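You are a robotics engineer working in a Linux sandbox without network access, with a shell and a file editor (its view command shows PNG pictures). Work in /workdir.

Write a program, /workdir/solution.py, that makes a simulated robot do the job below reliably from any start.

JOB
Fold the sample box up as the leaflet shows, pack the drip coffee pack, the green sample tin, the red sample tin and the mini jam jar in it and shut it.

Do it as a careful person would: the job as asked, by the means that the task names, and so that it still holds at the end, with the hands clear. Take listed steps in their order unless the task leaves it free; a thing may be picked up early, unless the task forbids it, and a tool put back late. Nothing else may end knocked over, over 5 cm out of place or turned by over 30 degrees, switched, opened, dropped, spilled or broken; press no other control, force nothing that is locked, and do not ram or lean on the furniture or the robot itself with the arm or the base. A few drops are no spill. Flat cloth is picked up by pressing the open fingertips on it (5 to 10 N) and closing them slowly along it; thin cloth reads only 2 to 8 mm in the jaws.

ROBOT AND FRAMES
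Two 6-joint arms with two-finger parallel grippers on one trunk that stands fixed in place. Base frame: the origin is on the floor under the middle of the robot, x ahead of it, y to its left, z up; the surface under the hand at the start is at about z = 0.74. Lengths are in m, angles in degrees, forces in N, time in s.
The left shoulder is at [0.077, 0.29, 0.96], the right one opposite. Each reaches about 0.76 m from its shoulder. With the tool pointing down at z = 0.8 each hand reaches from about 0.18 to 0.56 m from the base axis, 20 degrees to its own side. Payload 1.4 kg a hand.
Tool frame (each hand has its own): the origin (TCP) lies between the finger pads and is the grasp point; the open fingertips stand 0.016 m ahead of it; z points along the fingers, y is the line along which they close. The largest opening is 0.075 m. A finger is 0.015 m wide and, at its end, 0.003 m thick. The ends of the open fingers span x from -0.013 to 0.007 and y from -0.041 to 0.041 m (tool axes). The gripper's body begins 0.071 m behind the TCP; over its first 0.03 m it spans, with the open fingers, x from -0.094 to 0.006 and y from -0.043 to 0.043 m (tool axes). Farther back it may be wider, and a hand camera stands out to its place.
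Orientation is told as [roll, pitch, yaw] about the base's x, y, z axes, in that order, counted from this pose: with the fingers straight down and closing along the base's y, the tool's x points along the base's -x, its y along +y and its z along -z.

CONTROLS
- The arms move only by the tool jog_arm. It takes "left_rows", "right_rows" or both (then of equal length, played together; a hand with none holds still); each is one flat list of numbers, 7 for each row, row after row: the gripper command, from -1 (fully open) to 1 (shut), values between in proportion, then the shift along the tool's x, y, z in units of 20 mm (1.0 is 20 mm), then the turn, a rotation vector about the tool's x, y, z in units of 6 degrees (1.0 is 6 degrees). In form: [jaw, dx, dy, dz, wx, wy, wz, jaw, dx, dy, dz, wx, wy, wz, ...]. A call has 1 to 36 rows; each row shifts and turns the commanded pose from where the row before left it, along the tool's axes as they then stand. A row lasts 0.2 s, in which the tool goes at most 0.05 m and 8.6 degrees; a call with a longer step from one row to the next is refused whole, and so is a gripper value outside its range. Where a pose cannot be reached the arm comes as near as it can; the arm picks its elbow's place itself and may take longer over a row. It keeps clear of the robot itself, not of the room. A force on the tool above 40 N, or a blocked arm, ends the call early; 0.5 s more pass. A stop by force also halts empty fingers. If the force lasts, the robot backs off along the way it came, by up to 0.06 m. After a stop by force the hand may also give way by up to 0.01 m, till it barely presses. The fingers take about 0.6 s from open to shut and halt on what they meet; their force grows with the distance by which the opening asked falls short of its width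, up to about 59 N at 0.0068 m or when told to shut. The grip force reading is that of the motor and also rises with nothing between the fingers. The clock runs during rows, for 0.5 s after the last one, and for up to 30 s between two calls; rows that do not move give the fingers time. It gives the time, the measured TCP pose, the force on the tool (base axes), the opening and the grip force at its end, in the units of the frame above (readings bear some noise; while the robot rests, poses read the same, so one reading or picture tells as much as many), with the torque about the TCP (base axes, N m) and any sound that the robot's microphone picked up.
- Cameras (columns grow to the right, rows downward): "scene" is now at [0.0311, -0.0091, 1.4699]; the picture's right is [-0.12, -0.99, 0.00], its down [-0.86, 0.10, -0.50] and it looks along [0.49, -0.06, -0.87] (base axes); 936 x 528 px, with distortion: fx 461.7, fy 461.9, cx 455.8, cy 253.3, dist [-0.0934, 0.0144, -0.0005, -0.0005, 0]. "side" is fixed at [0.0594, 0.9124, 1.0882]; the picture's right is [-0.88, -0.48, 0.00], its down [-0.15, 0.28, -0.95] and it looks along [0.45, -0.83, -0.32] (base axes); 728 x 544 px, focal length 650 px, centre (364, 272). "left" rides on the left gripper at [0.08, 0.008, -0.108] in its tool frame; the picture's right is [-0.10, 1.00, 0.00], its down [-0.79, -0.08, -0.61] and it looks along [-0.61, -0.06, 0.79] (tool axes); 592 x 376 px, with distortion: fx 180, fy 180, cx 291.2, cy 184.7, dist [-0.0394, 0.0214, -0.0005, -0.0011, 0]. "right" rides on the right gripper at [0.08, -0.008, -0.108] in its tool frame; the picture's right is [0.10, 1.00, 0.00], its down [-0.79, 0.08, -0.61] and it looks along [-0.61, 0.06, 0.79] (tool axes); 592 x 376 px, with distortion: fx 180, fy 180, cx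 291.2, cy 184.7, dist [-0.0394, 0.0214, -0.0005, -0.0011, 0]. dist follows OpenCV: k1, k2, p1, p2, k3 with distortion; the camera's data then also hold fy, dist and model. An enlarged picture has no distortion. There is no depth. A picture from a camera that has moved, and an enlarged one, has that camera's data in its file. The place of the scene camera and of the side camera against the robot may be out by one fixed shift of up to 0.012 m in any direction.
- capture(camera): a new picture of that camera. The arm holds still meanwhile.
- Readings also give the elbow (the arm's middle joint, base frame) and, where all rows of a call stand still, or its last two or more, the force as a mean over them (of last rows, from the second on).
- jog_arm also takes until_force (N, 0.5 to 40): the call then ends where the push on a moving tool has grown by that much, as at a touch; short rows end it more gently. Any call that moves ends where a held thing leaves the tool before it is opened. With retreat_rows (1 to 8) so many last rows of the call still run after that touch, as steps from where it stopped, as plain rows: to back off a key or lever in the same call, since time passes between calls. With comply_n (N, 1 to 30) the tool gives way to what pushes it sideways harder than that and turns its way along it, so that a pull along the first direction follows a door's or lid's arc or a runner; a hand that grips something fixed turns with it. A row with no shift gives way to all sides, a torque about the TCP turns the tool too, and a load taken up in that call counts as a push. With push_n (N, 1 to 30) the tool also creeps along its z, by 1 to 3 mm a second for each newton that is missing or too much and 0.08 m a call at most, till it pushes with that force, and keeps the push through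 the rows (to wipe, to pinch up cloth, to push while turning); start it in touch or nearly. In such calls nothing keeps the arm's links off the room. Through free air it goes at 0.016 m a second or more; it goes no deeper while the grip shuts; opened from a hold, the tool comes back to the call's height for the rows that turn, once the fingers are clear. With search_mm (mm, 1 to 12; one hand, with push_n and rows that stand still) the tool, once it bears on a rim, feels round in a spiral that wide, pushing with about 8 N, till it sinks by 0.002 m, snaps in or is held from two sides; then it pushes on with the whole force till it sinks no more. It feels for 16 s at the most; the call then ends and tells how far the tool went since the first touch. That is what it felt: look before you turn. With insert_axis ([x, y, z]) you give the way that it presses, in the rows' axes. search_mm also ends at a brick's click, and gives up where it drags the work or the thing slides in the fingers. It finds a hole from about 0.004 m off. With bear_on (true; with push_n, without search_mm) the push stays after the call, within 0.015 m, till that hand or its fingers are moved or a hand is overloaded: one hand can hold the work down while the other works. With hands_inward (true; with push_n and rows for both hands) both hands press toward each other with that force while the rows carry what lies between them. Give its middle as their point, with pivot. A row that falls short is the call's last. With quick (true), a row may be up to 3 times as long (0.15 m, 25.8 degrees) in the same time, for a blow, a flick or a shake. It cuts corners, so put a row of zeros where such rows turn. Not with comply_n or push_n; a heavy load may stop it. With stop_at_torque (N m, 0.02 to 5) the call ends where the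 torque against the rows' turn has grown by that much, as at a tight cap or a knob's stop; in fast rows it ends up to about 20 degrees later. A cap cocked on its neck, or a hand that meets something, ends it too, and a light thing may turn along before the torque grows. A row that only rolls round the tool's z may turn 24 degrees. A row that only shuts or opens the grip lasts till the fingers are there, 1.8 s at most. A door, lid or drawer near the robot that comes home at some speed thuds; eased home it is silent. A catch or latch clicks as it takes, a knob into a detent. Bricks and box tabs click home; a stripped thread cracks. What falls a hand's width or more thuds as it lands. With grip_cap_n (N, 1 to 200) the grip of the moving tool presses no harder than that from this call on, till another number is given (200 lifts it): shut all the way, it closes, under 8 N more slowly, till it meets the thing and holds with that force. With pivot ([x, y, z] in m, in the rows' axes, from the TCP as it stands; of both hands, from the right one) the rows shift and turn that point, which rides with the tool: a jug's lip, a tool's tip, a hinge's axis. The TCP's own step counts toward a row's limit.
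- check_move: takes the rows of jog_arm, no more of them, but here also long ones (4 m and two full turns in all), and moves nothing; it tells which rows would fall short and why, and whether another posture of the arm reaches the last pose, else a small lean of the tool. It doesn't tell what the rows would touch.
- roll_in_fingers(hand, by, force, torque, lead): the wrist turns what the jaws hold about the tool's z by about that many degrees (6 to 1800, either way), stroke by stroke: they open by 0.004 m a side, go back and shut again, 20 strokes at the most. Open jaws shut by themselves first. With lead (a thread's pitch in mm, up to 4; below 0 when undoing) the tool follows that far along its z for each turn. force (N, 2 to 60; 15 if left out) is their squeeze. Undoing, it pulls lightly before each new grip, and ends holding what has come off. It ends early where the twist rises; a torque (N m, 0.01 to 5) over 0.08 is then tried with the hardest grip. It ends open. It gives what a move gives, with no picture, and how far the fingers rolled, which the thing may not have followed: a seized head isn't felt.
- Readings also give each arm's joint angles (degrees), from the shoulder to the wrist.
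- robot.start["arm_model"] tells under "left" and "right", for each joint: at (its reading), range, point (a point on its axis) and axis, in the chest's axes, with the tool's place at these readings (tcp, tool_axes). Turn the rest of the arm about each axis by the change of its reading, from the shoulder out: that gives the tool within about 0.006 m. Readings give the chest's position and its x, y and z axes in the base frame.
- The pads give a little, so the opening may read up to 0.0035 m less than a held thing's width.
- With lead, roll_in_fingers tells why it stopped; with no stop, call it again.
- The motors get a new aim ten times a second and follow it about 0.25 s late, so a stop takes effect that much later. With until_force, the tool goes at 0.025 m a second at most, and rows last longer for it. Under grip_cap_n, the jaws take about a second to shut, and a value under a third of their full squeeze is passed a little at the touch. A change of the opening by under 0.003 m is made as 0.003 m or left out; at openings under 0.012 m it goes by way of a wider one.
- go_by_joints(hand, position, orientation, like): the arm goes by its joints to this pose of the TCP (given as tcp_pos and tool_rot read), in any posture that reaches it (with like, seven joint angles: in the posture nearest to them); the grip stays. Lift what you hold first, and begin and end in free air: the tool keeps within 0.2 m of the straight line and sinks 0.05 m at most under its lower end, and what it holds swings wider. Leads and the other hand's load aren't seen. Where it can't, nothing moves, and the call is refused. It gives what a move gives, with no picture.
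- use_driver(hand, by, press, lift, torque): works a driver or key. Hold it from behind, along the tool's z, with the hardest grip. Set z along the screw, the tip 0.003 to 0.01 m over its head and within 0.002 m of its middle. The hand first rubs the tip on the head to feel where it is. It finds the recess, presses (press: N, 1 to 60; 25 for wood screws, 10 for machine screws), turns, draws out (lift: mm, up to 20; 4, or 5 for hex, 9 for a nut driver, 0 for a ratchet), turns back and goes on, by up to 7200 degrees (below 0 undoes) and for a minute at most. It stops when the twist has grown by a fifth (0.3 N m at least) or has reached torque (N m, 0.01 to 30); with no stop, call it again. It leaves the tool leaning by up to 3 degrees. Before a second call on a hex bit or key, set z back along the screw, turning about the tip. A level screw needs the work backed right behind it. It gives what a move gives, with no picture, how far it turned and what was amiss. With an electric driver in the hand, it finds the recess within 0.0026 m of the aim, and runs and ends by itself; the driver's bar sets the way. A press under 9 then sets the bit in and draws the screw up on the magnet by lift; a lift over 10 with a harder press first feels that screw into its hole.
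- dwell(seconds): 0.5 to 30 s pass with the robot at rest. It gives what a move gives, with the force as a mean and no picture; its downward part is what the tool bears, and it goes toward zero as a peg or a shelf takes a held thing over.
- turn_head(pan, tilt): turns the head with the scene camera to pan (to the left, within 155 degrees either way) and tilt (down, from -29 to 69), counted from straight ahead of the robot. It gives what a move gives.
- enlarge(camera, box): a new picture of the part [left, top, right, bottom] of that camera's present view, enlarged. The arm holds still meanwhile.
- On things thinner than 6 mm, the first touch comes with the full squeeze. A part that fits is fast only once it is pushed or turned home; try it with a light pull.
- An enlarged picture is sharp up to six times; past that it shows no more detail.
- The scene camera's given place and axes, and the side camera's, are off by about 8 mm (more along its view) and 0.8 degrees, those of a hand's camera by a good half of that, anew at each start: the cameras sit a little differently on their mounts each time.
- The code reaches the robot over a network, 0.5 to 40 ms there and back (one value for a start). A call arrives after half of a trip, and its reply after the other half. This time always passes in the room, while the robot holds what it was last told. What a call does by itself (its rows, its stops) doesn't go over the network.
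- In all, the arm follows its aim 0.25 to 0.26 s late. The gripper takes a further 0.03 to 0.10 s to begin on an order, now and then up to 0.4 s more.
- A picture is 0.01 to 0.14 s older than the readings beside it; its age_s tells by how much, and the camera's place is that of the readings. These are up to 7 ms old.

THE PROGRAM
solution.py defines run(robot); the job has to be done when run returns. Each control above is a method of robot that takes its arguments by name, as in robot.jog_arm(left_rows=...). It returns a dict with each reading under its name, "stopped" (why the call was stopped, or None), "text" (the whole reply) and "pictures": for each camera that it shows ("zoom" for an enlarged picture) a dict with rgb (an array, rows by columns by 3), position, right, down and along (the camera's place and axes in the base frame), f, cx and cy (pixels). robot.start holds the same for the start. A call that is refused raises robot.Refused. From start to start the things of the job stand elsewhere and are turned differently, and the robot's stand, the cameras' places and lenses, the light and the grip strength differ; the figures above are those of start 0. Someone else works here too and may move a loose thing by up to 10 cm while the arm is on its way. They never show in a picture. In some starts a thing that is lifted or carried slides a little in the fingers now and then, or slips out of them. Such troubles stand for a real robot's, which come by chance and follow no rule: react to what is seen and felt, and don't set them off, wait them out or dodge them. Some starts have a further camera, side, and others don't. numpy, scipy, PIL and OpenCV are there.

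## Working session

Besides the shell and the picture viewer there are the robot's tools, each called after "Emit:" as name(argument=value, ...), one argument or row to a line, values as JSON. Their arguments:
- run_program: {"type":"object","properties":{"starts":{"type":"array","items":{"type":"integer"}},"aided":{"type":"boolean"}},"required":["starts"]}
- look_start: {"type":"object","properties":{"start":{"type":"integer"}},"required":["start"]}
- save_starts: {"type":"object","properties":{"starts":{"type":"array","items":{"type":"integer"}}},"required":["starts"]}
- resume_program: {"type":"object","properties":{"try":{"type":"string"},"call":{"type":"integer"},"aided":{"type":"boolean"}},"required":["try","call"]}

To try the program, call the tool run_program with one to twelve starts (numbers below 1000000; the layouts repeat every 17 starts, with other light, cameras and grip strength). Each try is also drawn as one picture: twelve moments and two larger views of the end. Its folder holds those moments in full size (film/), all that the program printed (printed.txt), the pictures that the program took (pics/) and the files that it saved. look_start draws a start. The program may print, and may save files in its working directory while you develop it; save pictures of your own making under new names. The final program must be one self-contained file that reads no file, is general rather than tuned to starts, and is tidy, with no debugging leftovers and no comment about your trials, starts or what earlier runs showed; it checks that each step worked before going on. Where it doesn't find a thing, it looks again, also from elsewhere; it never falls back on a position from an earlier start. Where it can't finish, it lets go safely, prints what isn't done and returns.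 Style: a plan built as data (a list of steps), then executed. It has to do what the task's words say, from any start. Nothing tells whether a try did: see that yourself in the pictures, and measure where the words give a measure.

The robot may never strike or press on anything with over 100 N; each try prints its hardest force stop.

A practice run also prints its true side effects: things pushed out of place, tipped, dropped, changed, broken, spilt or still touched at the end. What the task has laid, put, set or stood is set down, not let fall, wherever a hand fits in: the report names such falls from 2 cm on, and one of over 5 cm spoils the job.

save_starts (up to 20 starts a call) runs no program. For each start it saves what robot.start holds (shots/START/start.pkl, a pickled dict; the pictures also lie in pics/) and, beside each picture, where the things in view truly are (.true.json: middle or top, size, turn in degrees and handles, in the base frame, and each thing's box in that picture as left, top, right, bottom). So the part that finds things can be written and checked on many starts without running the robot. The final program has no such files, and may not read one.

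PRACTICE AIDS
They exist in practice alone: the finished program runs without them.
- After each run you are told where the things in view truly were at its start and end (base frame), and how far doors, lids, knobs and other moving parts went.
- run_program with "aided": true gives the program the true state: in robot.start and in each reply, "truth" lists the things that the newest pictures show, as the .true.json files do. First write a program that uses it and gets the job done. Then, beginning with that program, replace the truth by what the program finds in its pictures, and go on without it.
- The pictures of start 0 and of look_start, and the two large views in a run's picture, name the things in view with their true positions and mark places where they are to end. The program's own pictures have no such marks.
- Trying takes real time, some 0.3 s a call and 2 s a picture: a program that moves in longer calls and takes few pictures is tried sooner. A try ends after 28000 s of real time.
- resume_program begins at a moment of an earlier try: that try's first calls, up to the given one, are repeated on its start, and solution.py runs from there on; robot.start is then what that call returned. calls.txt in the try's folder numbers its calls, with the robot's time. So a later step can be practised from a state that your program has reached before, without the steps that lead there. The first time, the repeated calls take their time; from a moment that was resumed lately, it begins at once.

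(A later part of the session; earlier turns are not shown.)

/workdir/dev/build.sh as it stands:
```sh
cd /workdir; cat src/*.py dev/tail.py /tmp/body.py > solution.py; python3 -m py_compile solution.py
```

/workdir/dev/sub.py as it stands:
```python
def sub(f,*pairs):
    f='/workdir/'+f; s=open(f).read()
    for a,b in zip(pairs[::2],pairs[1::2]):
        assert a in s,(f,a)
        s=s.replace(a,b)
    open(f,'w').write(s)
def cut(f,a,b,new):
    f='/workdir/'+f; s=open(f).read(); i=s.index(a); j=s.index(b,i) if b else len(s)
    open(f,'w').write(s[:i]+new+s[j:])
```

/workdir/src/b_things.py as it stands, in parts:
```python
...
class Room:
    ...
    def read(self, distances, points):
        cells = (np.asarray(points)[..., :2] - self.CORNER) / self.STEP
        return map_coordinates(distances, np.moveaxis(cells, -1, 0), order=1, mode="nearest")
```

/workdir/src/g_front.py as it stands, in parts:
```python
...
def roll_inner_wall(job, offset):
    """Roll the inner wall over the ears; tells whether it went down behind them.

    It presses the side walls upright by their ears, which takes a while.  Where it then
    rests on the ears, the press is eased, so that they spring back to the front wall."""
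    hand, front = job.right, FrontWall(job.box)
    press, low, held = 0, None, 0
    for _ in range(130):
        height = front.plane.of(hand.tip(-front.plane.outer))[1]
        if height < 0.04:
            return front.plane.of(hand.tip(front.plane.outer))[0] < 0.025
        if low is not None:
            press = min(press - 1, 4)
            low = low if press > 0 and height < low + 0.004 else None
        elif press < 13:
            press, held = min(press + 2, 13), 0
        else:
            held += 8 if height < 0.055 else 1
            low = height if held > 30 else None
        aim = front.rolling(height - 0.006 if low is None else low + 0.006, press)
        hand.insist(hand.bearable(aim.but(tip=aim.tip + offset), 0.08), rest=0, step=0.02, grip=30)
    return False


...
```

```bash
cd /workdir; cat /tmp/body.py; grep -n "roll_i" runs/159_start74/log.txt | awk 'NR<=75' | cut -c1-150
```

```text
def run(robot):
    TRACE['close the front']=('L R LFe RFe F T I',[0,1,2])
    dev_run(robot, stop=13, before=lambda J: recal(J,'157_start74'))
38:725      r roll_i [-22 -42  78] [-22 -80  36] w57 g0 [29  4] 0 L=62 R=72 LFe=110 RFe=105 F=88 T=57 I=3
39:726      r roll_i [-22 -41  77] [-21 -80  35] w57 g1 [29  4] 0 L=63 R=72 LFe=112 RFe=106 F=88 T=58 I=3
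40:727      r roll_i [-23 -40  73] [-22 -80  33] w57 g0 [29  4] 0 L=64 R=73 LFe=114 RFe=108 F=87 T=62 I=4
41:728      r roll_i [-22 -37  71] [-21 -79  33] w57 g2 [29  4] 0 L=65 R=74 LFe=120 RFe=112 F=89 T=63 I=5
42:729      r roll_i [-23 -36  69] [-22 -78  34] w54 g1 [29  4] 0 L=66 R=75 LFe=123 RFe=115 F=90 T=65 I=6
43:730      r roll_i [-22 -32  66] [-21 -76  34] w54 g3 [29  4] 0 L=69 R=78 LFe=130 RFe=120 F=93 T=66 I=6
44:731      r roll_i [-23 -30  64] [-22 -74  33] w54 g2 [29  4] 0 L=71 R=79 LFe=134 RFe=123 F=95 T=66 I=6
45:732      r roll_i [-23 -31  62] [-23 -74  35] w52 g2 [29  4] 0 L=72 R=79 LFe=135 RFe=124 F=95 T=65 I=8
46:733      r roll_i [-23 -30  62] [-22 -74  35] w52 g2 [29  4] 0 L=72 R=80 LFe=136 RFe=124 F=95 T=66 I=8
47:734      r roll_i [-23 -30  61] [-23 -74  35] w52 g2 [29  4] 0 L=72 R=80 LFe=136 RFe=124 F=95 T=66 I=8
48:734      r roll_i [-23 -30  61] [-22 -74  35] w52 g2 [29  4] 0 L=73 R=80 LFe=137 RFe=125 F=95 T=67 I=8
49:735      r roll_i [-23 -30  61] [-22 -75  35] w52 g2 [29  4] 0 L=73 R=80 LFe=137 RFe=125 F=95 T=67 I=8
50:736      r roll_i [-23 -30  61] [-22 -75  35] w52 g2 [29  4] 0 L=73 R=80 LFe=137 RFe=125 F=95 T=67 I=8
51:737      r roll_i [-23 -30  61] [-23 -74  35] w52 g2 [29  4] 0 L=73 R=80 LFe=137 RFe=125 F=94 T=68 I=8
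52:738      r roll_i [-23 -30  61] [-23 -74  35] w52 g2 [29  4] 0 L=73 R=80 LFe=138 RFe=125 F=94 T=68 I=8
53:739      r roll_i [-23 -30  61] [-22 -75  35] w52 g2 [29  4] 0 L=74 R=81 LFe=138 RFe=126 F=95 T=68 I=8
54:740      r roll_i [-24 -30  60] [-23 -75  34] w52 g1 [29  4] 0 L=74 R=81 LFe=139 RFe=126 F=94 T=69 I=8
55:741      r roll_i [-23 -30  60] [-22 -75  36] w52 g1 [29  4] 0 L=74 R=81 LFe=139 RFe=126 F=94 T=69 I=8
56:742      r roll_i [-23 -29  60] [-23 -75  35] w52 g2 [29  4] 0 L=75 R=81 LFe=139 RFe=126 F=94 T=69 I=8
57:743      r roll_i [-23 -30  60] [-22 -75  36] w52 g2 [29  4] 0 L=75 R=81 LFe=139 RFe=126 F=94 T=70 I=8
58:744      r roll_i [-23 -30  59] [-23 -76  35] w52 g1 [29  4] 0 L=75 R=81 LFe=140 RFe=126 F=94 T=70 I=8
59:745      r roll_i [-24 -30  59] [-23 -75  35] w52 g2 [29  4] 0 L=75 R=82 LFe=140 RFe=127 F=94 T=70 I=8
60:746      r roll_i [-24 -30  59] [-23 -75  35] w52 g2 [29  4] 0 L=76 R=82 LFe=140 RFe=127 F=94 T=71 I=8
61:747      r roll_i [-24 -30  59] [-23 -75  35] w52 g1 [29  4] 0 L=76 R=82 LFe=141 RFe=127 F=94 T=71 I=8
62:748      r roll_i [-23 -30  59] [-23 -76  35] w52 g2 [29  4] 0 L=76 R=82 LFe=141 RFe=127 F=94 T=71 I=8
63:748      r roll_i [-23 -30  58] [-23 -76  35] w52 g1 [29  4] 0 L=76 R=82 LFe=141 RFe=127 F=94 T=71 I=8
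64:749      r roll_i [-22 -30  59] [-22 -75  35] w52 g1 [29  4] 0 L=76 R=82 LFe=142 RFe=128 F=94 T=72 I=8
65:750      r roll_i [-23 -30  59] [-22 -76  35] w52 g1 [29  4] 0 L=76 R=82 LFe=142 RFe=128 F=94 T=72 I=8
66:751      r roll_i [-23 -30  59] [-22 -76  35] w52 g1 [29  4] 0 L=77 R=82 LFe=142 RFe=128 F=94 T=72 I=8
67:752      r roll_i [-23 -30  59] [-22 -76  35] w52 g1 [29  4] 0 L=77 R=82 LFe=142 RFe=128 F=94 T=72 I=8
68:753      r roll_i [-23 -30  58] [-23 -76  35] w52 g1 [29  4] 0 L=77 R=83 LFe=142 RFe=128 F=94 T=72 I=8
69:754      r roll_i [-23 -30  58] [-22 -76  35] w52 g1 [29  4] 0 L=77 R=83 LFe=143 RFe=128 F=94 T=73 I=8
70:755      r roll_i [-23 -30  58] [-22 -76  35] w52 g2 [29  4] 0 L=77 R=83 LFe=143 RFe=128 F=94 T=73 I=8
71:756      r roll_i [-23 -30  58] [-22 -76  35] w52 g2 [29  4] 0 L=78 R=83 LFe=143 RFe=128 F=94 T=73 I=8
72:757      r roll_i [-23 -30  58] [-22 -76  35] w52 g1 [29  5] 0 L=78 R=83 LFe=143 RFe=128 F=94 T=73 I=8
73:758      r roll_i [-23 -30  58] [-22 -76  35] w52 g1 [29  5] 0 L=78 R=83 LFe=144 RFe=128 F=93 T=74 I=8
74:759      r roll_i [-23 -30  58] [-22 -76  35] w52 g2 [29  5] 0 L=78 R=83 LFe=144 RFe=128 F=93 T=74 I=8
75:760      r roll_i [-21 -33  59] [-21 -77  26] w55 g2 [29  5] 0 L=78 R=83 LFe=143 RFe=128 F=93 T=74 I=8
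76:761      r roll_i [-24 -34  63] [-22 -77  30] w55 g0 [29  5] 0 L=74 R=81 LFe=134 RFe=120 F=92 T=72 I=6
77:762      r roll_i [-25 -33  63] [-24 -77  36] w52 g0 [29  5] 0 L=73 R=81 LFe=131 RFe=118 F=93 T=69 I=5
78:763      r roll_i [-24 -32  64] [-24 -76  36] w52 g0 [29  5] 0 L=73 R=81 LFe=131 RFe=117 F=93 T=69 I=5
79:764      r roll_i [-25 -31  63] [-24 -76  36] w52 g2 [29  5] 0 L=73 R=81 LFe=132 RFe=118 F=93 T=69 I=5
80:765      r roll_i [-24 -30  63] [-23 -75  37] w52 g0 [29  5] 0 L=73 R=81 LFe=132 RFe=118 F=93 T=68 I=6
81:766      r roll_i [-24 -31  62] [-23 -75  35] w52 g2 [29  5] 0 L=74 R=81 LFe=132 RFe=118 F=93 T=68 I=6
82:766      r roll_i [-24 -30  62] [-24 -75  35] w52 g2 [29  5] 0 L=74 R=82 LFe=134 RFe=118 F=93 T=68 I=8
83:767      r roll_i [-25 -29  61] [-24 -74  35] w52 g2 [29  5] 0 L=75 R=82 LFe=134 RFe=119 F=94 T=68 I=8
84:768      r roll_i [-24 -29  61] [-24 -74  35] w52 g2 [29  5] 0 L=75 R=82 LFe=135 RFe=119 F=93 T=69 I=8
85:769      r roll_i [-24 -29  61] [-24 -74  35] w52 g2 [29  5] 0 L=75 R=82 LFe=135 RFe=119 F=93 T=69 I=8
86:770      r roll_i [-24 -29  61] [-24 -74  35] w52 g2 [29  5] 0 L=76 R=82 LFe=135 RFe=119 F=93 T=70 I=8
87:771      r roll_i [-24 -29  61] [-23 -75  35] w52 g2 [29  5] 0 L=76 R=82 LFe=136 RFe=119 F=93 T=70 I=8
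88:772      r roll_i [-24 -29  61] [-23 -75  35] w52 g2 [29  5] 0 L=76 R=82 LFe=136 RFe=119 F=93 T=70 I=8
89:773      r roll_i [-24 -30  61] [-23 -75  35] w52 g2 [29  5] 0 L=76 R=83 LFe=136 RFe=119 F=93 T=70 I=8
90:774      r roll_i [-25 -29  60] [-24 -74  34] w52 g2 [29  5] 0 L=76 R=83 LFe=136 RFe=120 F=93 T=71 I=8
91:775      r roll_i [-24 -30  60] [-24 -75  35] w52 g2 [29  5] 0 L=77 R=83 LFe=137 RFe=120 F=93 T=71 I=8
92:776      r roll_i [-24 -30  59] [-24 -76  34] w52 g1 [29  5] 0 L=77 R=83 LFe=137 RFe=120 F=93 T=72 I=8
93:777      r roll_i [-24 -30  59] [-24 -76  35] w52 g2 [29  5] 0 L=77 R=83 LFe=138 RFe=120 F=93 T=72 I=8
94:778      r roll_i [-24 -30  59] [-24 -76  35] w52 g1 [29  5] 0 L=78 R=83 LFe=138 RFe=120 F=93 T=72 I=8
95:779      r roll_i [-24 -30  59] [-24 -76  35] w52 g2 [29  5] 0 L=78 R=84 LFe=138 RFe=120 F=93 T=72 I=8
96:780      r roll_i [-24 -30  59] [-23 -76  35] w52 g2 [29  5] 0 L=78 R=84 LFe=138 RFe=120 F=93 T=73 I=8
97:780      r roll_i [-25 -29  59] [-24 -75  35] w52 g1 [29  5] 0 L=78 R=84 LFe=139 RFe=120 F=93 T=73 I=8
98:781      r roll_i [-24 -29  59] [-24 -75  35] w52 g1 [29  5] 0 L=78 R=84 LFe=139 RFe=120 F=93 T=73 I=8
99:782      r roll_i [-24 -29  59] [-24 -75  35] w52 g1 [29  5] 0 L=79 R=84 LFe=139 RFe=120 F=92 T=74 I=8
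100:783      r roll_i [-24 -29  59] [-24 -75  35] w52 g1 [29  5] 0 L=79 R=84 LFe=139 RFe=120 F=92 T=74 I=8
101:784      r roll_i [-24 -29  59] [-23 -76  35] w52 g1 [29  5] 0 L=79 R=84 LFe=139 RFe=120 F=92 T=74 I=8
102:785      r roll_i [-24 -29  59] [-23 -76  35] w52 g2 [29  5] 0 L=79 R=84 LFe=140 RFe=120 F=92 T=74 I=8
103:786      r roll_i [-24 -29  59] [-23 -76  35] w52 g2 [29  5] 0 L=79 R=84 LFe=140 RFe=120 F=92 T=74 I=8
104:787      r roll_i [-24 -29  59] [-23 -76  35] w52 g2 [29  5] 0 L=79 R=84 LFe=140 RFe=120 F=92 T=74 I=8
105:788      r roll_i [-24 -30  58] [-23 -76  34] w52 g2 [29  5] 0 L=80 R=84 LFe=140 RFe=121 F=92 T=75 I=8
106:789      r roll_i [-24 -30  58] [-24 -74  36] w50 g4 [29  5] 0 L=80 R=85 LFe=140 RFe=121 F=92 T=75 I=8
107:790      r roll_i [-24 -30  58] [-23 -74  36] w50 g3 [29  5] 0 L=80 R=85 LFe=141 RFe=121 F=92 T=75 I=8
108:791      r roll_i [-24 -30  58] [-23 -74  36] w50 g3 [29  5] 0 L=80 R=85 LFe=141 RFe=121 F=92 T=75 I=8
109:792      r roll_i [-24 -30  58] [-23 -74  36] w50 g3 [29  5] 0 L=80 R=85 LFe=141 RFe=121 F=92 T=75 I=8
110:792      r roll_i [-24 -30  58] [-23 -74  36] w50 g3 [29  5] 0 L=80 R=85 LFe=141 RFe=121 F=92 T=75 I=8
111:794      r roll_i [-24 -30  58] [-23 -74  36] w50 g4 [29  5] 0 L=80 R=85 LFe=141 RFe=121 F=92 T=76 I=8
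112:794      r roll_i [-24 -30  57] [-23 -75  35] w50 g3 [29  5] 0 L=81 R=85 LFe=141 RFe=121 F=92 T=76 I=8
```

```bash
cd /workdir; cp -r src /tmp/src_ctx22_start; python3 - <<'E'
exec(open('/workdir/dev/sub.py').read())
sub('src/g_front.py','''            held += 8 if height < 0.055 else 1
            low = height if held > 30 else None
''','''            held += 8 if height < 0.055 and press == 13 else 1
            press = min(press + (held > 5 and height > 0.055), 22)
            low = height if held > 30 + 2 * (press - 13) else None
''')
E
sh dev/build.sh; cat src/e_move.py
```

```text
# ---------------------------------------------------------------------- moving the box

def blend(first, second, share):
    return Box(first.centre + share * (second.centre - first.centre), first.yaw + share * (second.yaw - first.yaw), first.angle)


def swept(stops):
    """Corners of the box all along a way through these stops."""
    return np.vstack([np.vstack(blend(a, b, share).outlines())
                      for a, b in zip(stops, stops[1:]) for share in np.linspace(0, 1, 9)])


def work_pose(job, ideal, far_side, near_side, turning=4):
    """The pose nearest to the ideal (x, y, yaw) in which the points `far_side` are clear of the
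    leaflet, the left hand has room at `near_side` and opposite it, and the right one at the front."""
    left, right = (hand.arm.from_shoulder for hand in job.hands)

    def misfit(change):
        pose = ideal + change * scale
        box = Box(pose, pose[2])
        room = job.room.read(job.room.from_leaflet, [box.at(*point) for point in far_side])
        far = np.linalg.norm(left(box.at(0.018 - near_side[0], near_side[1])))
        front = np.linalg.norm(right(box.at(0.107, -0.126))) * (turning > 1)
        lack = np.r_[0.012 - room, 0.247 - left(box.at(*near_side))[0], far - 0.48, front - 0.558]
        return np.r_[change, np.maximum(lack, 0) / 0.002]

    scale = np.array([0.01, 0.02, turning])
    pose = ideal + scale * least_squares(misfit, np.full(3, 0.1), diff_step=0.01).x
    return Box(pose, pose[2], job.box.angle)


def way_to(job, goal):
    """Stops on the way to a goal that keep the box off the leaflet."""
    def room(stops):
        return min(job.room.read(job.room.from_leaflet, swept(stops)).min(), 0.008)

    ways = [[job.box, blend(job.box, goal, 0.5), goal] for _ in range(4)]
    for k, way in enumerate(ways):
        way[1].centre[0] -= 0.02 * k
    return max(ways, key=room)


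def choose_hold(job, places, leans, goal):
    """The first hold on the box with which the left hand can bring it to the goal, as a function of the box."""
    def holding(place, axes, box, width=OPEN, **more):
        return Aim(box.at(*place), box.axes @ axes, width, **more)

    options = [partial(holding, place, tool(0, lean, yaw)) for place in places for lean in leans for yaw in (-90, 90)]
    for elbow, lift in ((BENT, 0.04), (0, 0.04), (0, 0)):
        for hold in options:
            start, end = hold(job.box), hold(goal)
            if job.left.can(start, end, elbow=elbow) and job.left.can(start.raised(0.04), end.raised(lift)):
                return hold
    return options[0]


def shift_box(job, goal, press=17):
    """Slide the flat blank to a goal under the left hand's fingertips; this cannot turn it."""
    hand = job.left
    for attempt in range(7):
        on_base = choose_hold(job, ((0, 0.01, HALF), (-0.04, 0.04, HALF), (-0.04, 0.12, HALF)), [0], goal)
        job.watch(hand, lambda box: on_base(box).raised(0.08))
        goal.yaw = job.box.yaw
        if job.box.near(goal, 0.015 + 0.004 * attempt, 1):
            return
        if not hand.solve(on_base(job.box)):
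            continue
        way = goal.centre - job.box.centre
        drag = press * (np.interp(np.linalg.norm(way), (0.015, 0.06), (0.4, 0.55)) * unit(way) - Z)
        hand.insist(on_base(job.box).raised(0.008), on_base(job.box, force=-press * Z, rows=3))
        hand.move(*[hand.bearable(on_base(box, force=drag)) for box in way_to(job, goal)], step=0.015, rest=2)
        hand.insist(hand.here(width=OPEN, force=-press * Z))
        reached = hand.here(width=OPEN)
        hand.insist(reached, reached.raised(0.03), rest=0)
        job.box = Box(goal.centre + reached.tip - on_base(goal).tip, goal.yaw, job.box.angle)
    raise Trouble("the blank does not slide into place")


def steer_box(job, goal):
    """Bring the box to a goal, holding it by a side wall."""
    hand = job.left
    walls = [(0.0885 * s, 0, 0.028) for side, s in (("right", 1), ("left", -1)) if job.box.angle[side + " wall"] >= 60]
    for attempt in range(7):
        astride = choose_hold(job, walls, (0, 20, -20), goal)
        job.watch(hand, lambda box: astride(box, 0.04).raised(0.05))
        if job.box.near(goal, 0.006 + 0.0015 * attempt, 2 + 0.4 * attempt):
            return
        if not hand.solve(astride(job.box)):
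            continue
        goal.angle = job.box.angle
        hand.insist(astride(job.box, 0.04))
        hand.insist(astride(job.box, 0.003, squeeze=OPEN, rows=3), rest=5, grip=18)
        hand.insist(*[astride(box, 0.003, squeeze=OPEN).raised(0.002) for box in way_to(job, goal)[1:]], step=0.015, swing=4)
        hand.settle(0.003)
        hand.insist(astride(goal, 0.04, rows=4), astride(goal, 0.04).raised(0.04), rest=0)
        job.box = goal.copy()
    raise Trouble("the box does not move into place")


def move_box(job, pose):
    """Bring the box to the station `pose(job)`."""
    job.station = pose(job)
    (shift_box if job.box.angle["right wall"] < 60 else steer_box)(job, job.station)


def bring_back(job):
    """If the box has strayed from its station, put it back there; tells whether it had."""
    leeway = (0.045, 180) if job.box.angle["right wall"] < 60 else (0.014, 5)
    if job.box.near(job.station, *leeway) or job.box.angle["back wall"] + job.box.angle["lid"] > 15:
        return False
    job.park(job.right)
    move_box(job, lambda _: job.station)
    job.park(job.left)
    return True


def folding_pose(job, yaw=0, turning=4):
    """Where the walls are folded."""
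    corners = [(0.15, 0), (0.14, 0.134), (0.14, -0.134), (0.085, -0.185), (0.124, 0.255), (0.066, 0.32)]
    return work_pose(job, (0.41, 0.15, yaw), corners, (-0.0865, 0), turning)


def first_pose(job):
    """Where the blank can be slid without turning."""
    return folding_pose(job, job.box.yaw, 0.01)


# ------------------------------------------------------------------ moving the samples

LEANS = (0, -10, -20, -30, -38, -45, -51)     # of the hand as it takes a sample


def find_samples(job, wanted=None):
    """Find samples with the scene camera, turning the head if need be."""
    missing = list(wanted or job.samples)
    for attempt in range(3):
        if attempt:
            job.link.call("turn_head", pan=job.pan - (20 if attempt == 1 else 0), tilt=62)
        view = job.stand_back()
        missing = [sample for sample in missing if not spot_sample(view, sample, job.room)]
        if not missing and attempt != 1:
            return
    raise Trouble(f"the {missing[0].name} is not to be seen")


def grasp(place, yaw, lean, width):
    """The aim that has the finger pads about a sample."""
    axes = tool(0, lean, yaw)
    return Aim(place + 0.011 * Z + 0.008 * axes[:, 2] * [1, 1, 0], axes, width)


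def choose_grasp(job, sample, put, leans):
    """Yaw and lean for taking a sample such that `put(yaw, lean)` can follow, or None."""
    others = [other for other in job.samples if other is not sample]
    yaws = range(-60, 121, 15) if sample.round else [(sample.yaw + 90) % 180 - 90 + k for k in (-180, 0, 180)]
    choices = []
    for yaw in yaws:
        for lean in leans:
            aim = grasp(sample.place, yaw, lean, OPEN)
            fingers = aim.tip + np.array([(x, y, 0) for x in (0.007, -0.015, -0.035) for y in (-0.045, 0.045)]) @ aim.axes.T
            camera = aim.tcp + aim.axes @ BULK[0]
            gaps = [min(other.gap(fingers).min(), max(other.gap(camera) - 0.025, camera[2] - TABLE - 0.06)) for other in others]
            turning = np.degrees(np.linalg.norm(between(aim.axes, put(yaw, lean).axes)))
            choices.append((abs(lean) / 10 + abs(yaw - 30) / 90 + turning / 90 + max(0, 0.012 - min(gaps)) / 0.003, yaw, lean))
    for _, yaw, lean in sorted(choices):
        aims = [grasp(sample.place, yaw, lean, OPEN), put(yaw, lean)]
        aims += [aim.but(tip=aim.tip + 0.008 * (X + Y)) for aim in aims]
        if abs(yaw) < 150 and job.right.can(*aims, *[aim.raised(0.08) for aim in aims]):
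            return yaw, lean
    return None


def sight_sample(job, sample, reach):
    """Measure a sample's place with the right hand's camera; tells whether it was near the expected."""
    view, expected = job.look(job.right), sample.place
    if fit_sample(view, sample, reach) < 0.75:
        if not spot_sample(view, sample, job.room):
            find_samples(job, [sample])
        return False
    return np.linalg.norm(sample.place - expected) < reach


def holds(hand, sample):
    return abs(hand.width - sample.size[1] + 0.002) < 0.007


def take(job, sample, put, leans):
    """Grip a sample; returns the yaw and lean of the grip."""
    hand = job.right
    for _ in range(6):
        choice = choose_grasp(job, sample, put, leans)
        if choice is None:
            return None
        yaw, lean = choice
        turned = yaw - sample.yaw
        hand.travel(grasp(sample.place, yaw, lean, OPEN).raised(0.07))
        if not sight_sample(job, sample, 0.024):
            continue
        hand.insist(grasp(sample.place, sample.yaw + turned, lean, OPEN).raised(0.032))
        if not sight_sample(job, sample, 0.012):
            continue
        aim = grasp(sample.place, sample.yaw + turned, lean, sample.size[1] + 0.012 if job.box.contains(sample.place) else OPEN)
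        hand.insist(aim.raised(0.028))
        hand.settle(0.003)
        hand.insist(aim, step=0.015)
        if hand.tip()[2] < aim.tip[2] + 0.012:
            hand.settle(0.003)
            hand.move(aim.but(width=sample.size[1], squeeze=OPEN, rows=3), rest=6, grip=sample.grip)
            if holds(hand, sample):
                return sample.yaw + turned, lean
        hand.insist(aim.but(rows=3), aim.raised(0.07))
    raise Trouble(f"the {sample.name} cannot be gripped")


def carry(job, sample, put, leans, height):
    """Take a sample and set it down at the aim `put(yaw, lean)`, or back if that gets out of reach."""
    hand = job.right
    choice = take(job, sample, put, leans)
    if choice is None:
        return
    taken, target = grasp(sample.place, *choice, OPEN), put(*choice)
    offset = (hand.tip() - taken.tip) @ hand.axes[:, 0]
    start, hand.trim = hand.aim, np.zeros(6)

    def goal():
        return target.but(tip=target.tip + offset * target.axes[:, 0] * [1, 1, 0], width=start.width, squeeze=OPEN)

    hand.insist(hand.drawn_in(start.raised(height)), hand.drawn_in(goal().raised(height)), step=0.025)
    if holds(hand, sample) and job.box.contains(target.tip):
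        job.box = fit_box([job.overview(), job.look(hand)], job.box, ()) or job.box
        target = put(*choice)
        if not (hand.solve(goal()) and hand.solve(goal().raised(height))):
            target = taken
        hand.insist(goal().raised(height))
    if holds(hand, sample):
        hand.settle()
        hand.move(goal().raised(0.008), step=0.015)
    if not holds(hand, sample):
        hand.insist(hand.drawn_in(hand.here(tip=hand.aim.tip + 0.02 * Z, width=OPEN)))
        find_samples(job, [sample])
        return
    hand.settle()
    hand.insist(goal().but(force=-3 * Z, rows=3))
    free = hand.here(width=start.width + 0.008, rows=4)
    hand.trim = np.zeros(6)
    hand.insist(free, free.raised(0.02).but(rows=3), hand.drawn_in(free.raised(0.07)), step=0.02)
    sample.place = target.tip - 0.011 * Z - 0.008 * free.axes[:, 2] * [1, 1, 0]
    sample.yaw += angles_of(target.axes)[2] - choice[0]


def within_reach(job, place):
    return np.linalg.norm(job.right.arm.from_shoulder(place)) < 0.51


def set_aside(job, sample, clear):
    """Carry a sample to a roomy spot of the table for which `clear` holds."""
    def cost(place):
        gap = min(other.gap(place) for other in job.samples if other is not sample) - sample.radius
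        edge = job.room.read(job.room.from_rim, [place])[0] - sample.radius
        return max(0, 0.035 - gap) / 0.003 + max(0, 0.03 - edge) / 0.002 + np.linalg.norm(place - sample.place) / 0.2

    spots = table_grid((0.295 + sample.radius, 0.56), (-0.44, -0.15), 0.01).reshape(-1, 3)
    for spot in sorted((spot for spot in spots if clear(spot + 0.012 * (X + Y))), key=cost)[:60:6]:
        def put(yaw, lean):
            return grasp(spot, yaw if sample.round else 0, lean, OPEN)

        if choose_grasp(job, sample, put, LEANS):
            carry(job, sample, put, LEANS, 0.072 if job.box.contains(sample.place) else 0.045)
            return
    raise Trouble(f"the {sample.name} cannot be set aside")


def clear_work_place(job):
    """Set aside the samples that stand where the blank and the hands have to go, or too far off."""
    pose = folding_pose(job)
    way = swept(way_to(job, first_pose(job)) + [pose])

    def clear(sample, place):
        x, y, _ = pose.of(place)
        return ((y < -0.36 - sample.radius or x > 0.17 + sample.radius) and within_reach(job, place)
                and np.linalg.norm((way - place)[:, :2], axis=1).min() > sample.radius + 0.035)

    for _ in range(10):
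        waiting = [sample for sample in job.samples if not clear(sample, sample.place)]
        if not waiting:
            job.park(job.right)
            return
        sample = min(waiting, key=lambda s: s.place[0] + s.place[1])
        set_aside(job, sample, partial(clear, sample))
    raise Trouble("the work place does not get clear")
```

Emit:
resume_program(
  try="157_start74",
  call=494,
  aided=true,
)

```text
start 74: the program ran to its end; ended at 1446 s after 802 calls; force stops 0; side effects: none; picture: runs/160_start74/film.png
truly, at the start (base frame, m): sample box middle [0.422, 0.237, 0.741], turned 14.0 degrees; drip coffee pack middle [0.328, -0.214, 0.754], turned -99.0 degrees; sample box inside top [0.422, 0.238, 0.743], turned 14.0 degrees; sample tin middle [0.421, -0.146, 0.754], turned 11.0 degrees; sample tin middle [0.265, -0.031, 0.754], turned 13.0 degrees; mini jam jar middle [0.555, 0.018, 0.757], turned 12.0 degrees; sample box left side middle [0.314, 0.21, 0.741], turned to 0.0 degrees (shut 90.0, open 0.0); sample box left front ear middle [0.339, 0.108, 0.741], turned to -0.0 degrees (shut 90.0, open 0.0); sample box front wall middle [0.447, 0.135, 0.741], turned to -0.0 degrees (shut 90.0, open 0.0); sample box left back ear middle [0.29, 0.311, 0.741], turned to 0.0 degrees (shut 90.0, open 0.0); sample box wall top middle [0.453, 0.108, 0.741], turned to -0.0 degrees (shut 90.0, open 0.0); sample box inner wall middle [0.46, 0.081, 0.741], turned to -0.0 degrees (shut 90.0, open 0.0); sample box back wall middle [0.398, 0.338, 0.741], turned to -0.0 degrees (shut 90.0, open 0.0); sample box right side middle [0.531, 0.263, 0.741], turned to 0.0 degrees (shut 90.0, open 0.0); sample box right front ear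 middle [0.555, 0.161, 0.741], turned to -0.0 degrees (shut 90.0, open 0.0); sample box left lid wing middle [0.275, 0.414, 0.741], turned to 0.0 degrees (shut 90.0, open 0.0)
truly, at the end (base frame, m): sample box middle [0.417, 0.157, 0.741], turned -1.0 degrees; drip coffee pack middle [0.371, -0.268, 0.754], turned -180.0 degrees; sample box inside top [0.417, 0.159, 0.743], turned -1.0 degrees; sample tin middle [0.552, -0.256, 0.755], turned 11.0 degrees; sample tin middle [0.471, -0.257, 0.755], turned 13.0 degrees; mini jam jar middle [0.508, -0.33, 0.757], turned 10.0 degrees; sample box left lid wing middle [0.32, 0.365, 0.742], turned to 0.1 degrees (shut 90.0, open 0.0); sample box lid flap middle [0.423, 0.455, 0.741], turned to 0.0 degrees (shut 90.0, open 0.0); sample box lid middle [0.421, 0.36, 0.742], turned to -0.0 degrees (shut 90.0, open 0.0); sample box inner wall middle [0.415, 0.056, 0.813], turned to 0.9 degrees (shut 90.0, open 0.0); sample box wall top middle [0.415, 0.049, 0.785], turned to 48.7 degrees (shut 90.0, open 0.0); sample box left back ear middle [0.346, 0.233, 0.776], turned to 92.5 degrees (shut 90.0, open 0.0); sample box left front ear middle [0.344, 0.082, 0.777], turned to 89.2 degrees (shut 90.0, open 0.0); sample box back wall middle [0.419, 0.261, 0.742], turned to 0.0 degrees (shut 90.0, open 0.0); sample box front wall middle [0.415, 0.063, 0.762], turned to 54.0 degrees (shut 90.0, open 0.0); sample box right lid wing middle [0.522, 0.361, 0.742], turned to 0.0 degrees (shut 90.0, open 0.0)
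truly, parts that move: sample box left side turns from 90 (shut) to 0 (open) degrees: 0 at the start, 0 to 91.6 on the way, 63.7 at the end; sample box left front ear turns from 90 (shut) to 0 (open) degrees: -0 at the start, -0 to 149.5 on the way, 89.2 at the end; sample box front wall turns from 90 (shut) to 0 (open) degrees: -0 at the start, -0 to 94.5 on the way, 54 at the end; sample box left back ear turns from 90 (shut) to 0 (open) degrees: 0 at the start, 0 to 92.8 on the way, 92.5 at the end; sample box wall top turns from 90 (shut) to 0 (open) degrees: -0 at the start, -0 to 84.6 on the way, 48.7 at the end; sample box inner wall turns from 90 (shut) to 0 (open) degrees: -0 at the start, -0.6 to 13.2 on the way, 0.9 at the end; sample box back wall turns from 90 (shut) to 0 (open) degrees: -0 at the start, -0 to 0.3 on the way, 0 at the end; sample box right side turns from 90 (shut) to 0 (open) degrees: 0 at the start, 0 to 89.4 on the way, 74.5 at the end
```

```bash
cd /workdir; grep -n "roll_i\|FAILED\|fit" runs/160_start74/log.txt | awk 'NR<=150 && NR%3==1' | cut -c1-130
```

```text
5:656   fit [-1.9 -2.4] 0 err [-27.2  -6.6] -0.5 RFe=92/76 (0.1s)
24:702   fit [-1.4 -3. ] -0 err [-30.6  -6.3] -0.4 F=34/24 T=33/47 RFe=93/76 (2.6s)
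35:715      r roll_i [-23 -42  76] [-22 -81  34] w57 g0 [31  7] 0 L=62 R=72 LFe=106 RFe=100 F=81 T=64 I=5
38:718      r roll_i [-23 -36  69] [-22 -78  34] w54 g3 [31  7] 0 L=66 R=75 LFe=119 RFe=110 F=85 T=68 I=7
41:721      r roll_i [-23 -28  61] [-23 -72  34] w52 g3 [31  7] 0 L=73 R=80 LFe=136 RFe=124 F=93 T=70 I=7
44:723      r roll_i [-24 -27  60] [-23 -72  35] w52 g1 [31  7] 0 L=74 R=81 LFe=139 RFe=126 F=94 T=70 I=7
47:726      r roll_i [-24 -26  59] [-24 -72  34] w52 g3 [31  7] 0 L=75 R=82 LFe=140 RFe=127 F=94 T=71 I=8
50:729      r roll_i [-24 -27  59] [-23 -73  34] w52 g3 [31  7] 0 L=76 R=82 LFe=141 RFe=127 F=94 T=72 I=8
53:732      r roll_i [-24 -27  58] [-23 -73  34] w52 g3 [31  7] 0 L=77 R=82 LFe=142 RFe=127 F=94 T=72 I=8
56:735      r roll_i [-23 -27  58] [-23 -73  34] w52 g2 [31  7] 0 L=77 R=83 LFe=142 RFe=127 F=93 T=73 I=8
59:737      r roll_i [-23 -27  58] [-23 -73  34] w52 g3 [31  7] 0 L=78 R=83 LFe=143 RFe=128 F=93 T=74 I=8
62:740      r roll_i [-23 -28  58] [-22 -72  35] w50 g4 [31  7] 0 L=78 R=84 LFe=144 RFe=128 F=93 T=74 I=8
65:743      r roll_i [-24 -27  57] [-23 -72  35] w50 g4 [31  7] 0 L=79 R=84 LFe=144 RFe=128 F=93 T=75 I=8
68:746      r roll_i [-24 -28  57] [-23 -72  35] w50 g3 [31  7] 0 L=79 R=84 LFe=145 RFe=128 F=93 T=75 I=8
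71:748      r roll_i [-24 -28  57] [-23 -72  35] w50 g4 [30  7] 0 L=80 R=84 LFe=145 RFe=128 F=93 T=76 I=8
74:751      r roll_i [-24 -28  56] [-23 -73  35] w50 g2 [30  7] 0 L=80 R=85 LFe=146 RFe=128 F=93 T=76 I=8
77:754      r roll_i [-24 -28  56] [-23 -73  35] w50 g3 [30  7] 0 L=81 R=85 LFe=147 RFe=128 F=92 T=77 I=8
80:757      r roll_i [-24 -28  55] [-24 -73  35] w50 g3 [30  7] 0 L=82 R=85 LFe=147 RFe=128 F=92 T=77 I=8
83:760      r roll_i [-24 -28  55] [-24 -73  35] w50 g2 [30  7] 0 L=82 R=86 LFe=148 RFe=128 F=92 T=78 I=8
86:762      r roll_i [-24 -28  55] [-23 -73  35] w50 g2 [30  7] 0 L=82 R=86 LFe=148 RFe=128 F=92 T=78 I=8
89:766      r roll_i [-23 -34  63] [-22 -78  32] w54 g0 [30  7] 0 L=74 R=82 LFe=131 RFe=114 F=87 T=76 I=7
92:769      r roll_i [-23 -30  66] [-21 -75  36] w54 g2 [30  7] 0 L=72 R=81 LFe=127 RFe=110 F=90 T=70 I=6
95:772      r roll_i [-23 -28  63] [-22 -73  34] w54 g3 [30  7] 0 L=74 R=82 LFe=130 RFe=113 F=91 T=70 I=7
98:774      r roll_i [-24 -28  60] [-23 -73  34] w52 g2 [30  7] 0 L=76 R=83 LFe=135 RFe=116 F=93 T=71 I=8
101:777      r roll_i [-24 -28  59] [-23 -74  35] w52 g2 [30  7] 0 L=77 R=84 LFe=136 RFe=116 F=92 T=72 I=8
104:780      r roll_i [-25 -27  58] [-24 -73  34] w52 g2 [30  7] 0 L=79 R=84 LFe=138 RFe=117 F=92 T=73 I=10
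107:783      r roll_i [-24 -28  57] [-24 -75  34] w52 g3 [30  7] 0 L=80 R=85 LFe=139 RFe=117 F=92 T=74 I=10
110:786      r roll_i [-24 -28  57] [-23 -75  34] w52 g3 [30  7] 0 L=81 R=85 LFe=140 RFe=117 F=92 T=75 I=10
113:788      r roll_i [-24 -29  57] [-23 -75  34] w52 g3 [30  7] 0 L=82 R=86 LFe=141 RFe=117 F=92 T=76 I=10
116:791      r roll_i [-24 -29  55] [-24 -73  34] w49 g2 [30  7] 0 L=83 R=86 LFe=142 RFe=117 F=92 T=77 I=10
119:794      r roll_i [-25 -28  55] [-24 -73  35] w49 g2 [30  7] 0 L=84 R=87 LFe=143 RFe=117 F=92 T=78 I=10
122:797      r roll_i [-24 -28  55] [-24 -73  35] w49 g3 [30  7] 0 L=85 R=87 LFe=144 RFe=117 F=91 T=78 I=10
125:800      r roll_i [-24 -28  55] [-23 -73  35] w49 g3 [30  7] 0 L=85 R=87 LFe=145 RFe=117 F=91 T=79 I=10
128:802      r roll_i [-25 -29  54] [-24 -74  34] w49 g2 [30  7] 0 L=86 R=88 LFe=146 RFe=117 F=91 T=80 I=10
131:805      r roll_i [-25 -28  53] [-24 -73  34] w49 g2 [30  7] 0 L=88 R=88 LFe=147 RFe=117 F=92 T=80 I=10
134:808      r roll_i [-24 -28  53] [-23 -74  35] w49 g2 [30  7] 0 L=88 R=88 LFe=147 RFe=117 F=91 T=81 I=10
137:811      r roll_i [-25 -28  52] [-24 -74  34] w49 g2 [30  7] 0 L=89 R=88 LFe=148 RFe=117 F=91 T=81 I=10
140:814      r roll_i [-25 -28  52] [-24 -74  34] w49 g2 [30  7] 0 L=90 R=89 LFe=149 RFe=118 F=92 T=82 I=10
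143:816      r roll_i [-25 -28  52] [-24 -74  34] w49 g2 [30  7] 0 L=91 R=89 LFe=150 RFe=118 F=91 T=82 I=10
146:820      r roll_i [-24 -30  61] [-22 -75  35] w52 g1 [30  7] 0 L=79 R=85 LFe=130 RFe=107 F=91 T=74 I=7
149:823      r roll_i [-24 -29  60] [-23 -74  34] w52 g1 [30  7] 0 L=79 R=85 LFe=130 RFe=107 F=91 T=74 I=7
152:825      r roll_i [-24 -27  60] [-23 -73  34] w53 g2 [30  7] 0 L=80 R=86 LFe=131 RFe=107 F=91 T=74 I=9
155:828      r roll_i [-24 -28  58] [-23 -73  34] w50 g4 [30  7] 0 L=82 R=86 LFe=133 RFe=107 F=91 T=74 I=10
158:831      r roll_i [-24 -28  56] [-23 -73  34] w50 g2 [30  7] 0 L=83 R=86 LFe=134 RFe=107 F=91 T=75 I=11
161:834      r roll_i [-25 -27  52] [-24 -73  33] w50 g2 [30  7] 0 L=89 R=88 LFe=139 RFe=108 F=91 T=78 I=13
165:851   fit [-2.3  2.4] 0 err [-26.9  -1.8] -0.1 F=54/54 T=47/48 RFe=92/76 LFe=73/89 (1.0s)
173:860      r roll_i [-25 -43  74] [-24 -82  32] w57 g1 [27  2] 0 L=65 R=74 LFe=113 RFe=105 F=86 T=63 I=5
176:863      r roll_i [-25 -33  65] [-24 -77  34] w55 g2 [27  2] 0 L=71 R=79 LFe=131 RFe=120 F=94 T=66 I=6
179:866      r roll_i [-25 -32  62] [-25 -77  35] w52 g2 [27  2] 0 L=73 R=80 LFe=134 RFe=122 F=94 T=67 I=8
182:869      r roll_i [-25 -32  61] [-25 -77  34] w52 g2 [27  2] 0 L=74 R=81 LFe=135 RFe=122 F=94 T=68 I=8
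```

```bash
cd /workdir; python3 - <<'E'
exec(open('/workdir/dev/sub.py').read())
sub('src/g_front.py','''            held += 8 if height < 0.055 and press == 13 else 1
            press = min(press + (held > 5 and height > 0.055), 22)
            low = height if held > 30 + 2 * (press - 13) else None
''','''            held += 8 if height < 0.055 else 0.5
            low = height if held > 30 else None
''','for _ in range(130):','for _ in range(320):')
E
sh dev/build.sh; sed -n '/def roll_inner_wall/,/return False/p' src/g_front.py
```

```text
def roll_inner_wall(job, offset):
    """Roll the inner wall over the ears; tells whether it went down behind them.

    It presses the side walls upright by their ears, which takes a while.  Where it then
    rests on the ears, the press is eased, so that they spring back to the front wall."""
    hand, front = job.right, FrontWall(job.box)
    press, low, held = 0, None, 0
    for _ in range(320):
        height = front.plane.of(hand.tip(-front.plane.outer))[1]
        if height < 0.04:
            return front.plane.of(hand.tip(front.plane.outer))[0] < 0.025
        if low is not None:
            press = min(press - 1, 4)
            low = low if press > 0 and height < low + 0.004 else None
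        elif press < 13:
            press, held = min(press + 2, 13), 0
        else:
            held += 8 if height < 0.055 else 0.5
            low = height if held > 30 else None
        aim = front.rolling(height - 0.006 if low is None else low + 0.006, press)
        hand.insist(hand.bearable(aim.but(tip=aim.tip + offset), 0.08), rest=0, step=0.02, grip=30)
    return False
```

Emit:
resume_program(
  try="157_start74",
  call=494,
  aided=true,
)

```text
start 74: the program ran to its end; ended at 1003 s after 332 calls; force stops 0; side effects: none; picture: runs/161_start74/film.png
truly, at the start (base frame, m): sample box middle [0.422, 0.237, 0.741], turned 14.0 degrees; drip coffee pack middle [0.328, -0.214, 0.754], turned -99.0 degrees; sample box inside top [0.422, 0.238, 0.743], turned 14.0 degrees; sample tin middle [0.421, -0.146, 0.754], turned 11.0 degrees; sample tin middle [0.265, -0.031, 0.754], turned 13.0 degrees; mini jam jar middle [0.555, 0.018, 0.757], turned 12.0 degrees; sample box left side middle [0.314, 0.21, 0.741], turned to 0.0 degrees (shut 90.0, open 0.0); sample box left front ear middle [0.339, 0.108, 0.741], turned to -0.0 degrees (shut 90.0, open 0.0); sample box front wall middle [0.447, 0.135, 0.741], turned to -0.0 degrees (shut 90.0, open 0.0); sample box left back ear middle [0.29, 0.311, 0.741], turned to 0.0 degrees (shut 90.0, open 0.0); sample box wall top middle [0.453, 0.108, 0.741], turned to -0.0 degrees (shut 90.0, open 0.0); sample box inner wall middle [0.46, 0.081, 0.741], turned to -0.0 degrees (shut 90.0, open 0.0); sample box back wall middle [0.398, 0.338, 0.741], turned to -0.0 degrees (shut 90.0, open 0.0); sample box right side middle [0.531, 0.263, 0.741], turned to 0.0 degrees (shut 90.0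, open 0.0); sample box right front ear middle [0.555, 0.161, 0.741], turned to -0.0 degrees (shut 90.0, open 0.0); sample box left lid wing middle [0.275, 0.414, 0.741], turned to 0.0 degrees (shut 90.0, open 0.0)
truly, at the end (base frame, m): sample box middle [0.425, 0.161, 0.742], turned -2.0 degrees; drip coffee pack middle [0.371, -0.268, 0.754], turned -180.0 degrees; sample box inside top [0.425, 0.163, 0.743], turned -2.0 degrees; sample tin middle [0.552, -0.256, 0.755], turned 11.0 degrees; sample tin middle [0.471, -0.257, 0.755], turned 13.0 degrees; mini jam jar middle [0.508, -0.33, 0.757], turned 10.0 degrees; sample box left lid wing middle [0.329, 0.37, 0.742], turned to 0.1 degrees (shut 90.0, open 0.0); sample box lid flap middle [0.433, 0.459, 0.742], turned to 0.0 degrees (shut 90.0, open 0.0); sample box lid middle [0.43, 0.365, 0.741], turned to 0.0 degrees (shut 90.0, open 0.0); sample box left back ear middle [0.368, 0.237, 0.767], turned to 92.4 degrees (shut 90.0, open 0.0); sample box back wall middle [0.427, 0.266, 0.741], turned to -0.0 degrees (shut 90.0, open 0.0); sample box left front ear middle [0.365, 0.087, 0.767], turned to 89.6 degrees (shut 90.0, open 0.0); sample box wall top middle [0.423, 0.085, 0.792], turned to 79.4 degrees (shut 90.0, open 0.0); sample box right lid wing middle [0.531, 0.365, 0.742], turned to 0.1 degrees (shut 90.0, open 0.0); sample box front wall middle [0.423, 0.082, 0.767], turned to 89.5 degrees (shut 90.0, open 0.0); sample box inner wall middle [0.423, 0.089, 0.768], turned to 99.7 degrees (shut 90.0, open 0.0)
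truly, parts that move: sample box left side turns from 90 (shut) to 0 (open) degrees: 0 at the start, 0 to 91.6 on the way, 88.8 at the end; sample box left front ear turns from 90 (shut) to 0 (open) degrees: -0 at the start, -0 to 148.2 on the way, 89.6 at the end; sample box front wall turns from 90 (shut) to 0 (open) degrees: -0 at the start, -0 to 95.1 on the way, 89.5 at the end; sample box left back ear turns from 90 (shut) to 0 (open) degrees: 0 at the start, 0 to 92.8 on the way, 92.4 at the end; sample box wall top turns from 90 (shut) to 0 (open) degrees: -0 at the start, -0 to 98.1 on the way, 79.4 at the end; sample box inner wall turns from 90 (shut) to 0 (open) degrees: -0 at the start, -1.3 to 110.9 on the way, 99.7 at the end; sample box back wall turns from 90 (shut) to 0 (open) degrees: -0 at the start, -0 to 2 on the way, -0 at the end; sample box right side turns from 90 (shut) to 0 (open) degrees: 0 at the start, 0 to 90 on the way, 88.8 at the end
```

```bash
cd /workdir; grep -c "roll_i" runs/161_start74/log.txt; grep "roll_i" runs/161_start74/log.txt | awk 'NR>60 && NR%7==1' | cut -c1-130; grep -v "roll_i" runs/161_start74/log.txt | grep "heard\|==\|FAIL" | cut -c1-150; echo 'def run(robot): dev_run(robot, tries=3)' > /tmp/body.py; sh dev/build.sh; cat dev/brief.sh
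```

```text
251
796      r roll_i [-22 -30  56] [-22 -76  36] w50 g0 [27  4] 0 L=82 R=85 LFe=148 RFe=130 F=92 T=78 I=8
803      r roll_i [-22 -31  62] [-21 -76  37] w51 g0 [27  4] 0 L=76 R=83 LFe=135 RFe=118 F=93 T=72 I=6
809      r roll_i [-22 -29  59] [-22 -75  36] w51 g1 [27  4] 0 L=78 R=84 LFe=138 RFe=119 F=93 T=73 I=8
816      r roll_i [-23 -29  58] [-22 -75  35] w51 g2 [27  4] 0 L=79 R=84 LFe=140 RFe=119 F=92 T=75 I=8
822      r roll_i [-22 -29  58] [-21 -75  35] w51 g1 [27  4] 0 L=80 R=85 LFe=141 RFe=120 F=92 T=76 I=8
829      r roll_i [-22 -30  56] [-22 -76  35] w51 g1 [27  4] 0 L=82 R=86 LFe=143 RFe=120 F=92 T=78 I=8
836      r roll_i [-22 -29  55] [-22 -76  35] w51 g1 [27  4] 0 L=84 R=87 LFe=145 RFe=120 F=92 T=79 I=8
842      r roll_i [-23 -32  59] [-22 -77  36] w51 g1 [27  4] 0 L=78 R=85 LFe=135 RFe=110 F=92 T=75 I=6
849      r roll_i [-23 -29  57] [-23 -75  34] w51 g2 [27  4] 0 L=81 R=86 LFe=138 RFe=110 F=91 T=76 I=8
856      r roll_i [-23 -29  55] [-22 -75  34] w51 g1 [27  4] 0 L=84 R=87 LFe=141 RFe=110 F=91 T=78 I=10
863      r roll_i [-23 -33  59] [-22 -78  30] w53 g2 [27  5] 0 L=80 R=86 LFe=133 RFe=104 F=90 T=78 I=7
869      r roll_i [-23 -29  56] [-22 -75  35] w50 g1 [27  5] 0 L=84 R=87 LFe=137 RFe=104 F=91 T=77 I=10
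876      r roll_i [-23 -33  57] [-22 -78  28] w54 g2 [27  5] 0 L=85 R=87 LFe=134 RFe=100 F=89 T=82 I=8
883      r roll_i [-22 -30  58] [-22 -75  35] w51 g2 [27  5] 0 L=83 R=87 LFe=130 RFe=98 F=91 T=77 I=8
890      r roll_i [-23 -33  54] [-22 -78  28] w52 g2 [27  5] 0 L=88 R=88 LFe=132 RFe=95 F=89 T=84 I=9
896      r roll_i [-23 -29  51] [-22 -75  33] w49 g0 [27  5] 0 L=92 R=88 LFe=133 RFe=96 F=91 T=83 I=11
903      r roll_i [-22 -32  55] [-22 -78  29] w53 g2 [27  5] 0 L=88 R=88 LFe=126 RFe=94 F=89 T=83 I=8
910      r roll_i [-22 -29  51] [-21 -73  35] w47 g7 [27  5] 0 L=92 R=89 LFe=126 RFe=95 F=91 T=85 I=10
917      r roll_i [-23 -31  55] [-22 -76  36] w50 g1 [27  6] 0 L=88 R=88 LFe=119 RFe=94 F=91 T=82 I=7
924      r roll_i [-23 -29  49] [-22 -74  35] w47 g4 [27  6] 0 L=92 R=89 LFe=120 RFe=93 F=91 T=85 I=11
931      r roll_i [-23 -30  55] [-22 -76  37] w49 g0 [27  6] 0 L=88 R=89 LFe=115 RFe=93 F=91 T=82 I=8
938      r roll_i [-23 -28  49] [-23 -73  35] w47 g2 [27  6] 0 L=92 R=89 LFe=115 RFe=92 F=91 T=86 I=12
945      r roll_i [-23 -31  55] [-22 -76  36] w49 g1 [27  6] 0 L=88 R=89 LFe=109 RFe=92 F=90 T=82 I=7
951      r roll_i [-23 -28  47] [-22 -72  35] w47 g2 [27  6] 0 L=92 R=89 LFe=109 RFe=91 F=90 T=86 I=14
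958      r roll_i [-23 -30  55] [-23 -75  37] w48 g2 [27  6] 0 L=88 R=89 LFe=105 RFe=91 F=90 T=82 I=7
965      r roll_i [-23 -29  43] [-23 -73  31] w45 g4 [27  6] 0 L=92 R=89 LFe=101 RFe=90 F=90 T=88 I=20
972      r roll_i [-24 -33  48] [-23 -76  37] w45 g2 [27  7] 0 L=89 R=89 LFe=94 RFe=90 F=90 T=84 I=16
653 == 12 close the front wall (call 494, real 0) [0.428 0.150 y0 t0 L=62 R=73 LFe=69 RFe=76 LBe=93 RBe=95 T=15]
998    !! heard: click, click pinch_front_wall
1003 == 13 lay the lid flat (call 826, real 429) [0.425 0.161 y-2 t0 L=89 R=89 LFe=90 RFe=90 LBe=92 RBe=94 F=90 T=79 I=100]
# failures and long steps of the newest batch
n=${1:-$(ls /workdir/runs | tail -1 | cut -d_ -f1)}
python3 - $n <<'P'
import glob,re,sys
for f in sorted(glob.glob(f'/workdir/runs/{sys.argv[1]}_*/log.txt')):
    L=open(f).read().split('\n'); st=[(int(l.split()[0]),int(l.split()[2])) for l in L if ' == ' in l]
    print('##',f.split('/')[-2],' '.join(f'{b}:{c[0]-a}' for (a,b),c in zip(st,st[1:]) if c[0]-a>70),'|',[l for l in L if ' == ' in l][-1].split('(')[0], [l for l in L if ' == ' in l][-1][-34:])
    for l in L:
        if 'FAILED ' in l and 'fit' not in l.split('FAILED')[0]: print('    ',l.split('] [0.')[0][:190])
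P
```

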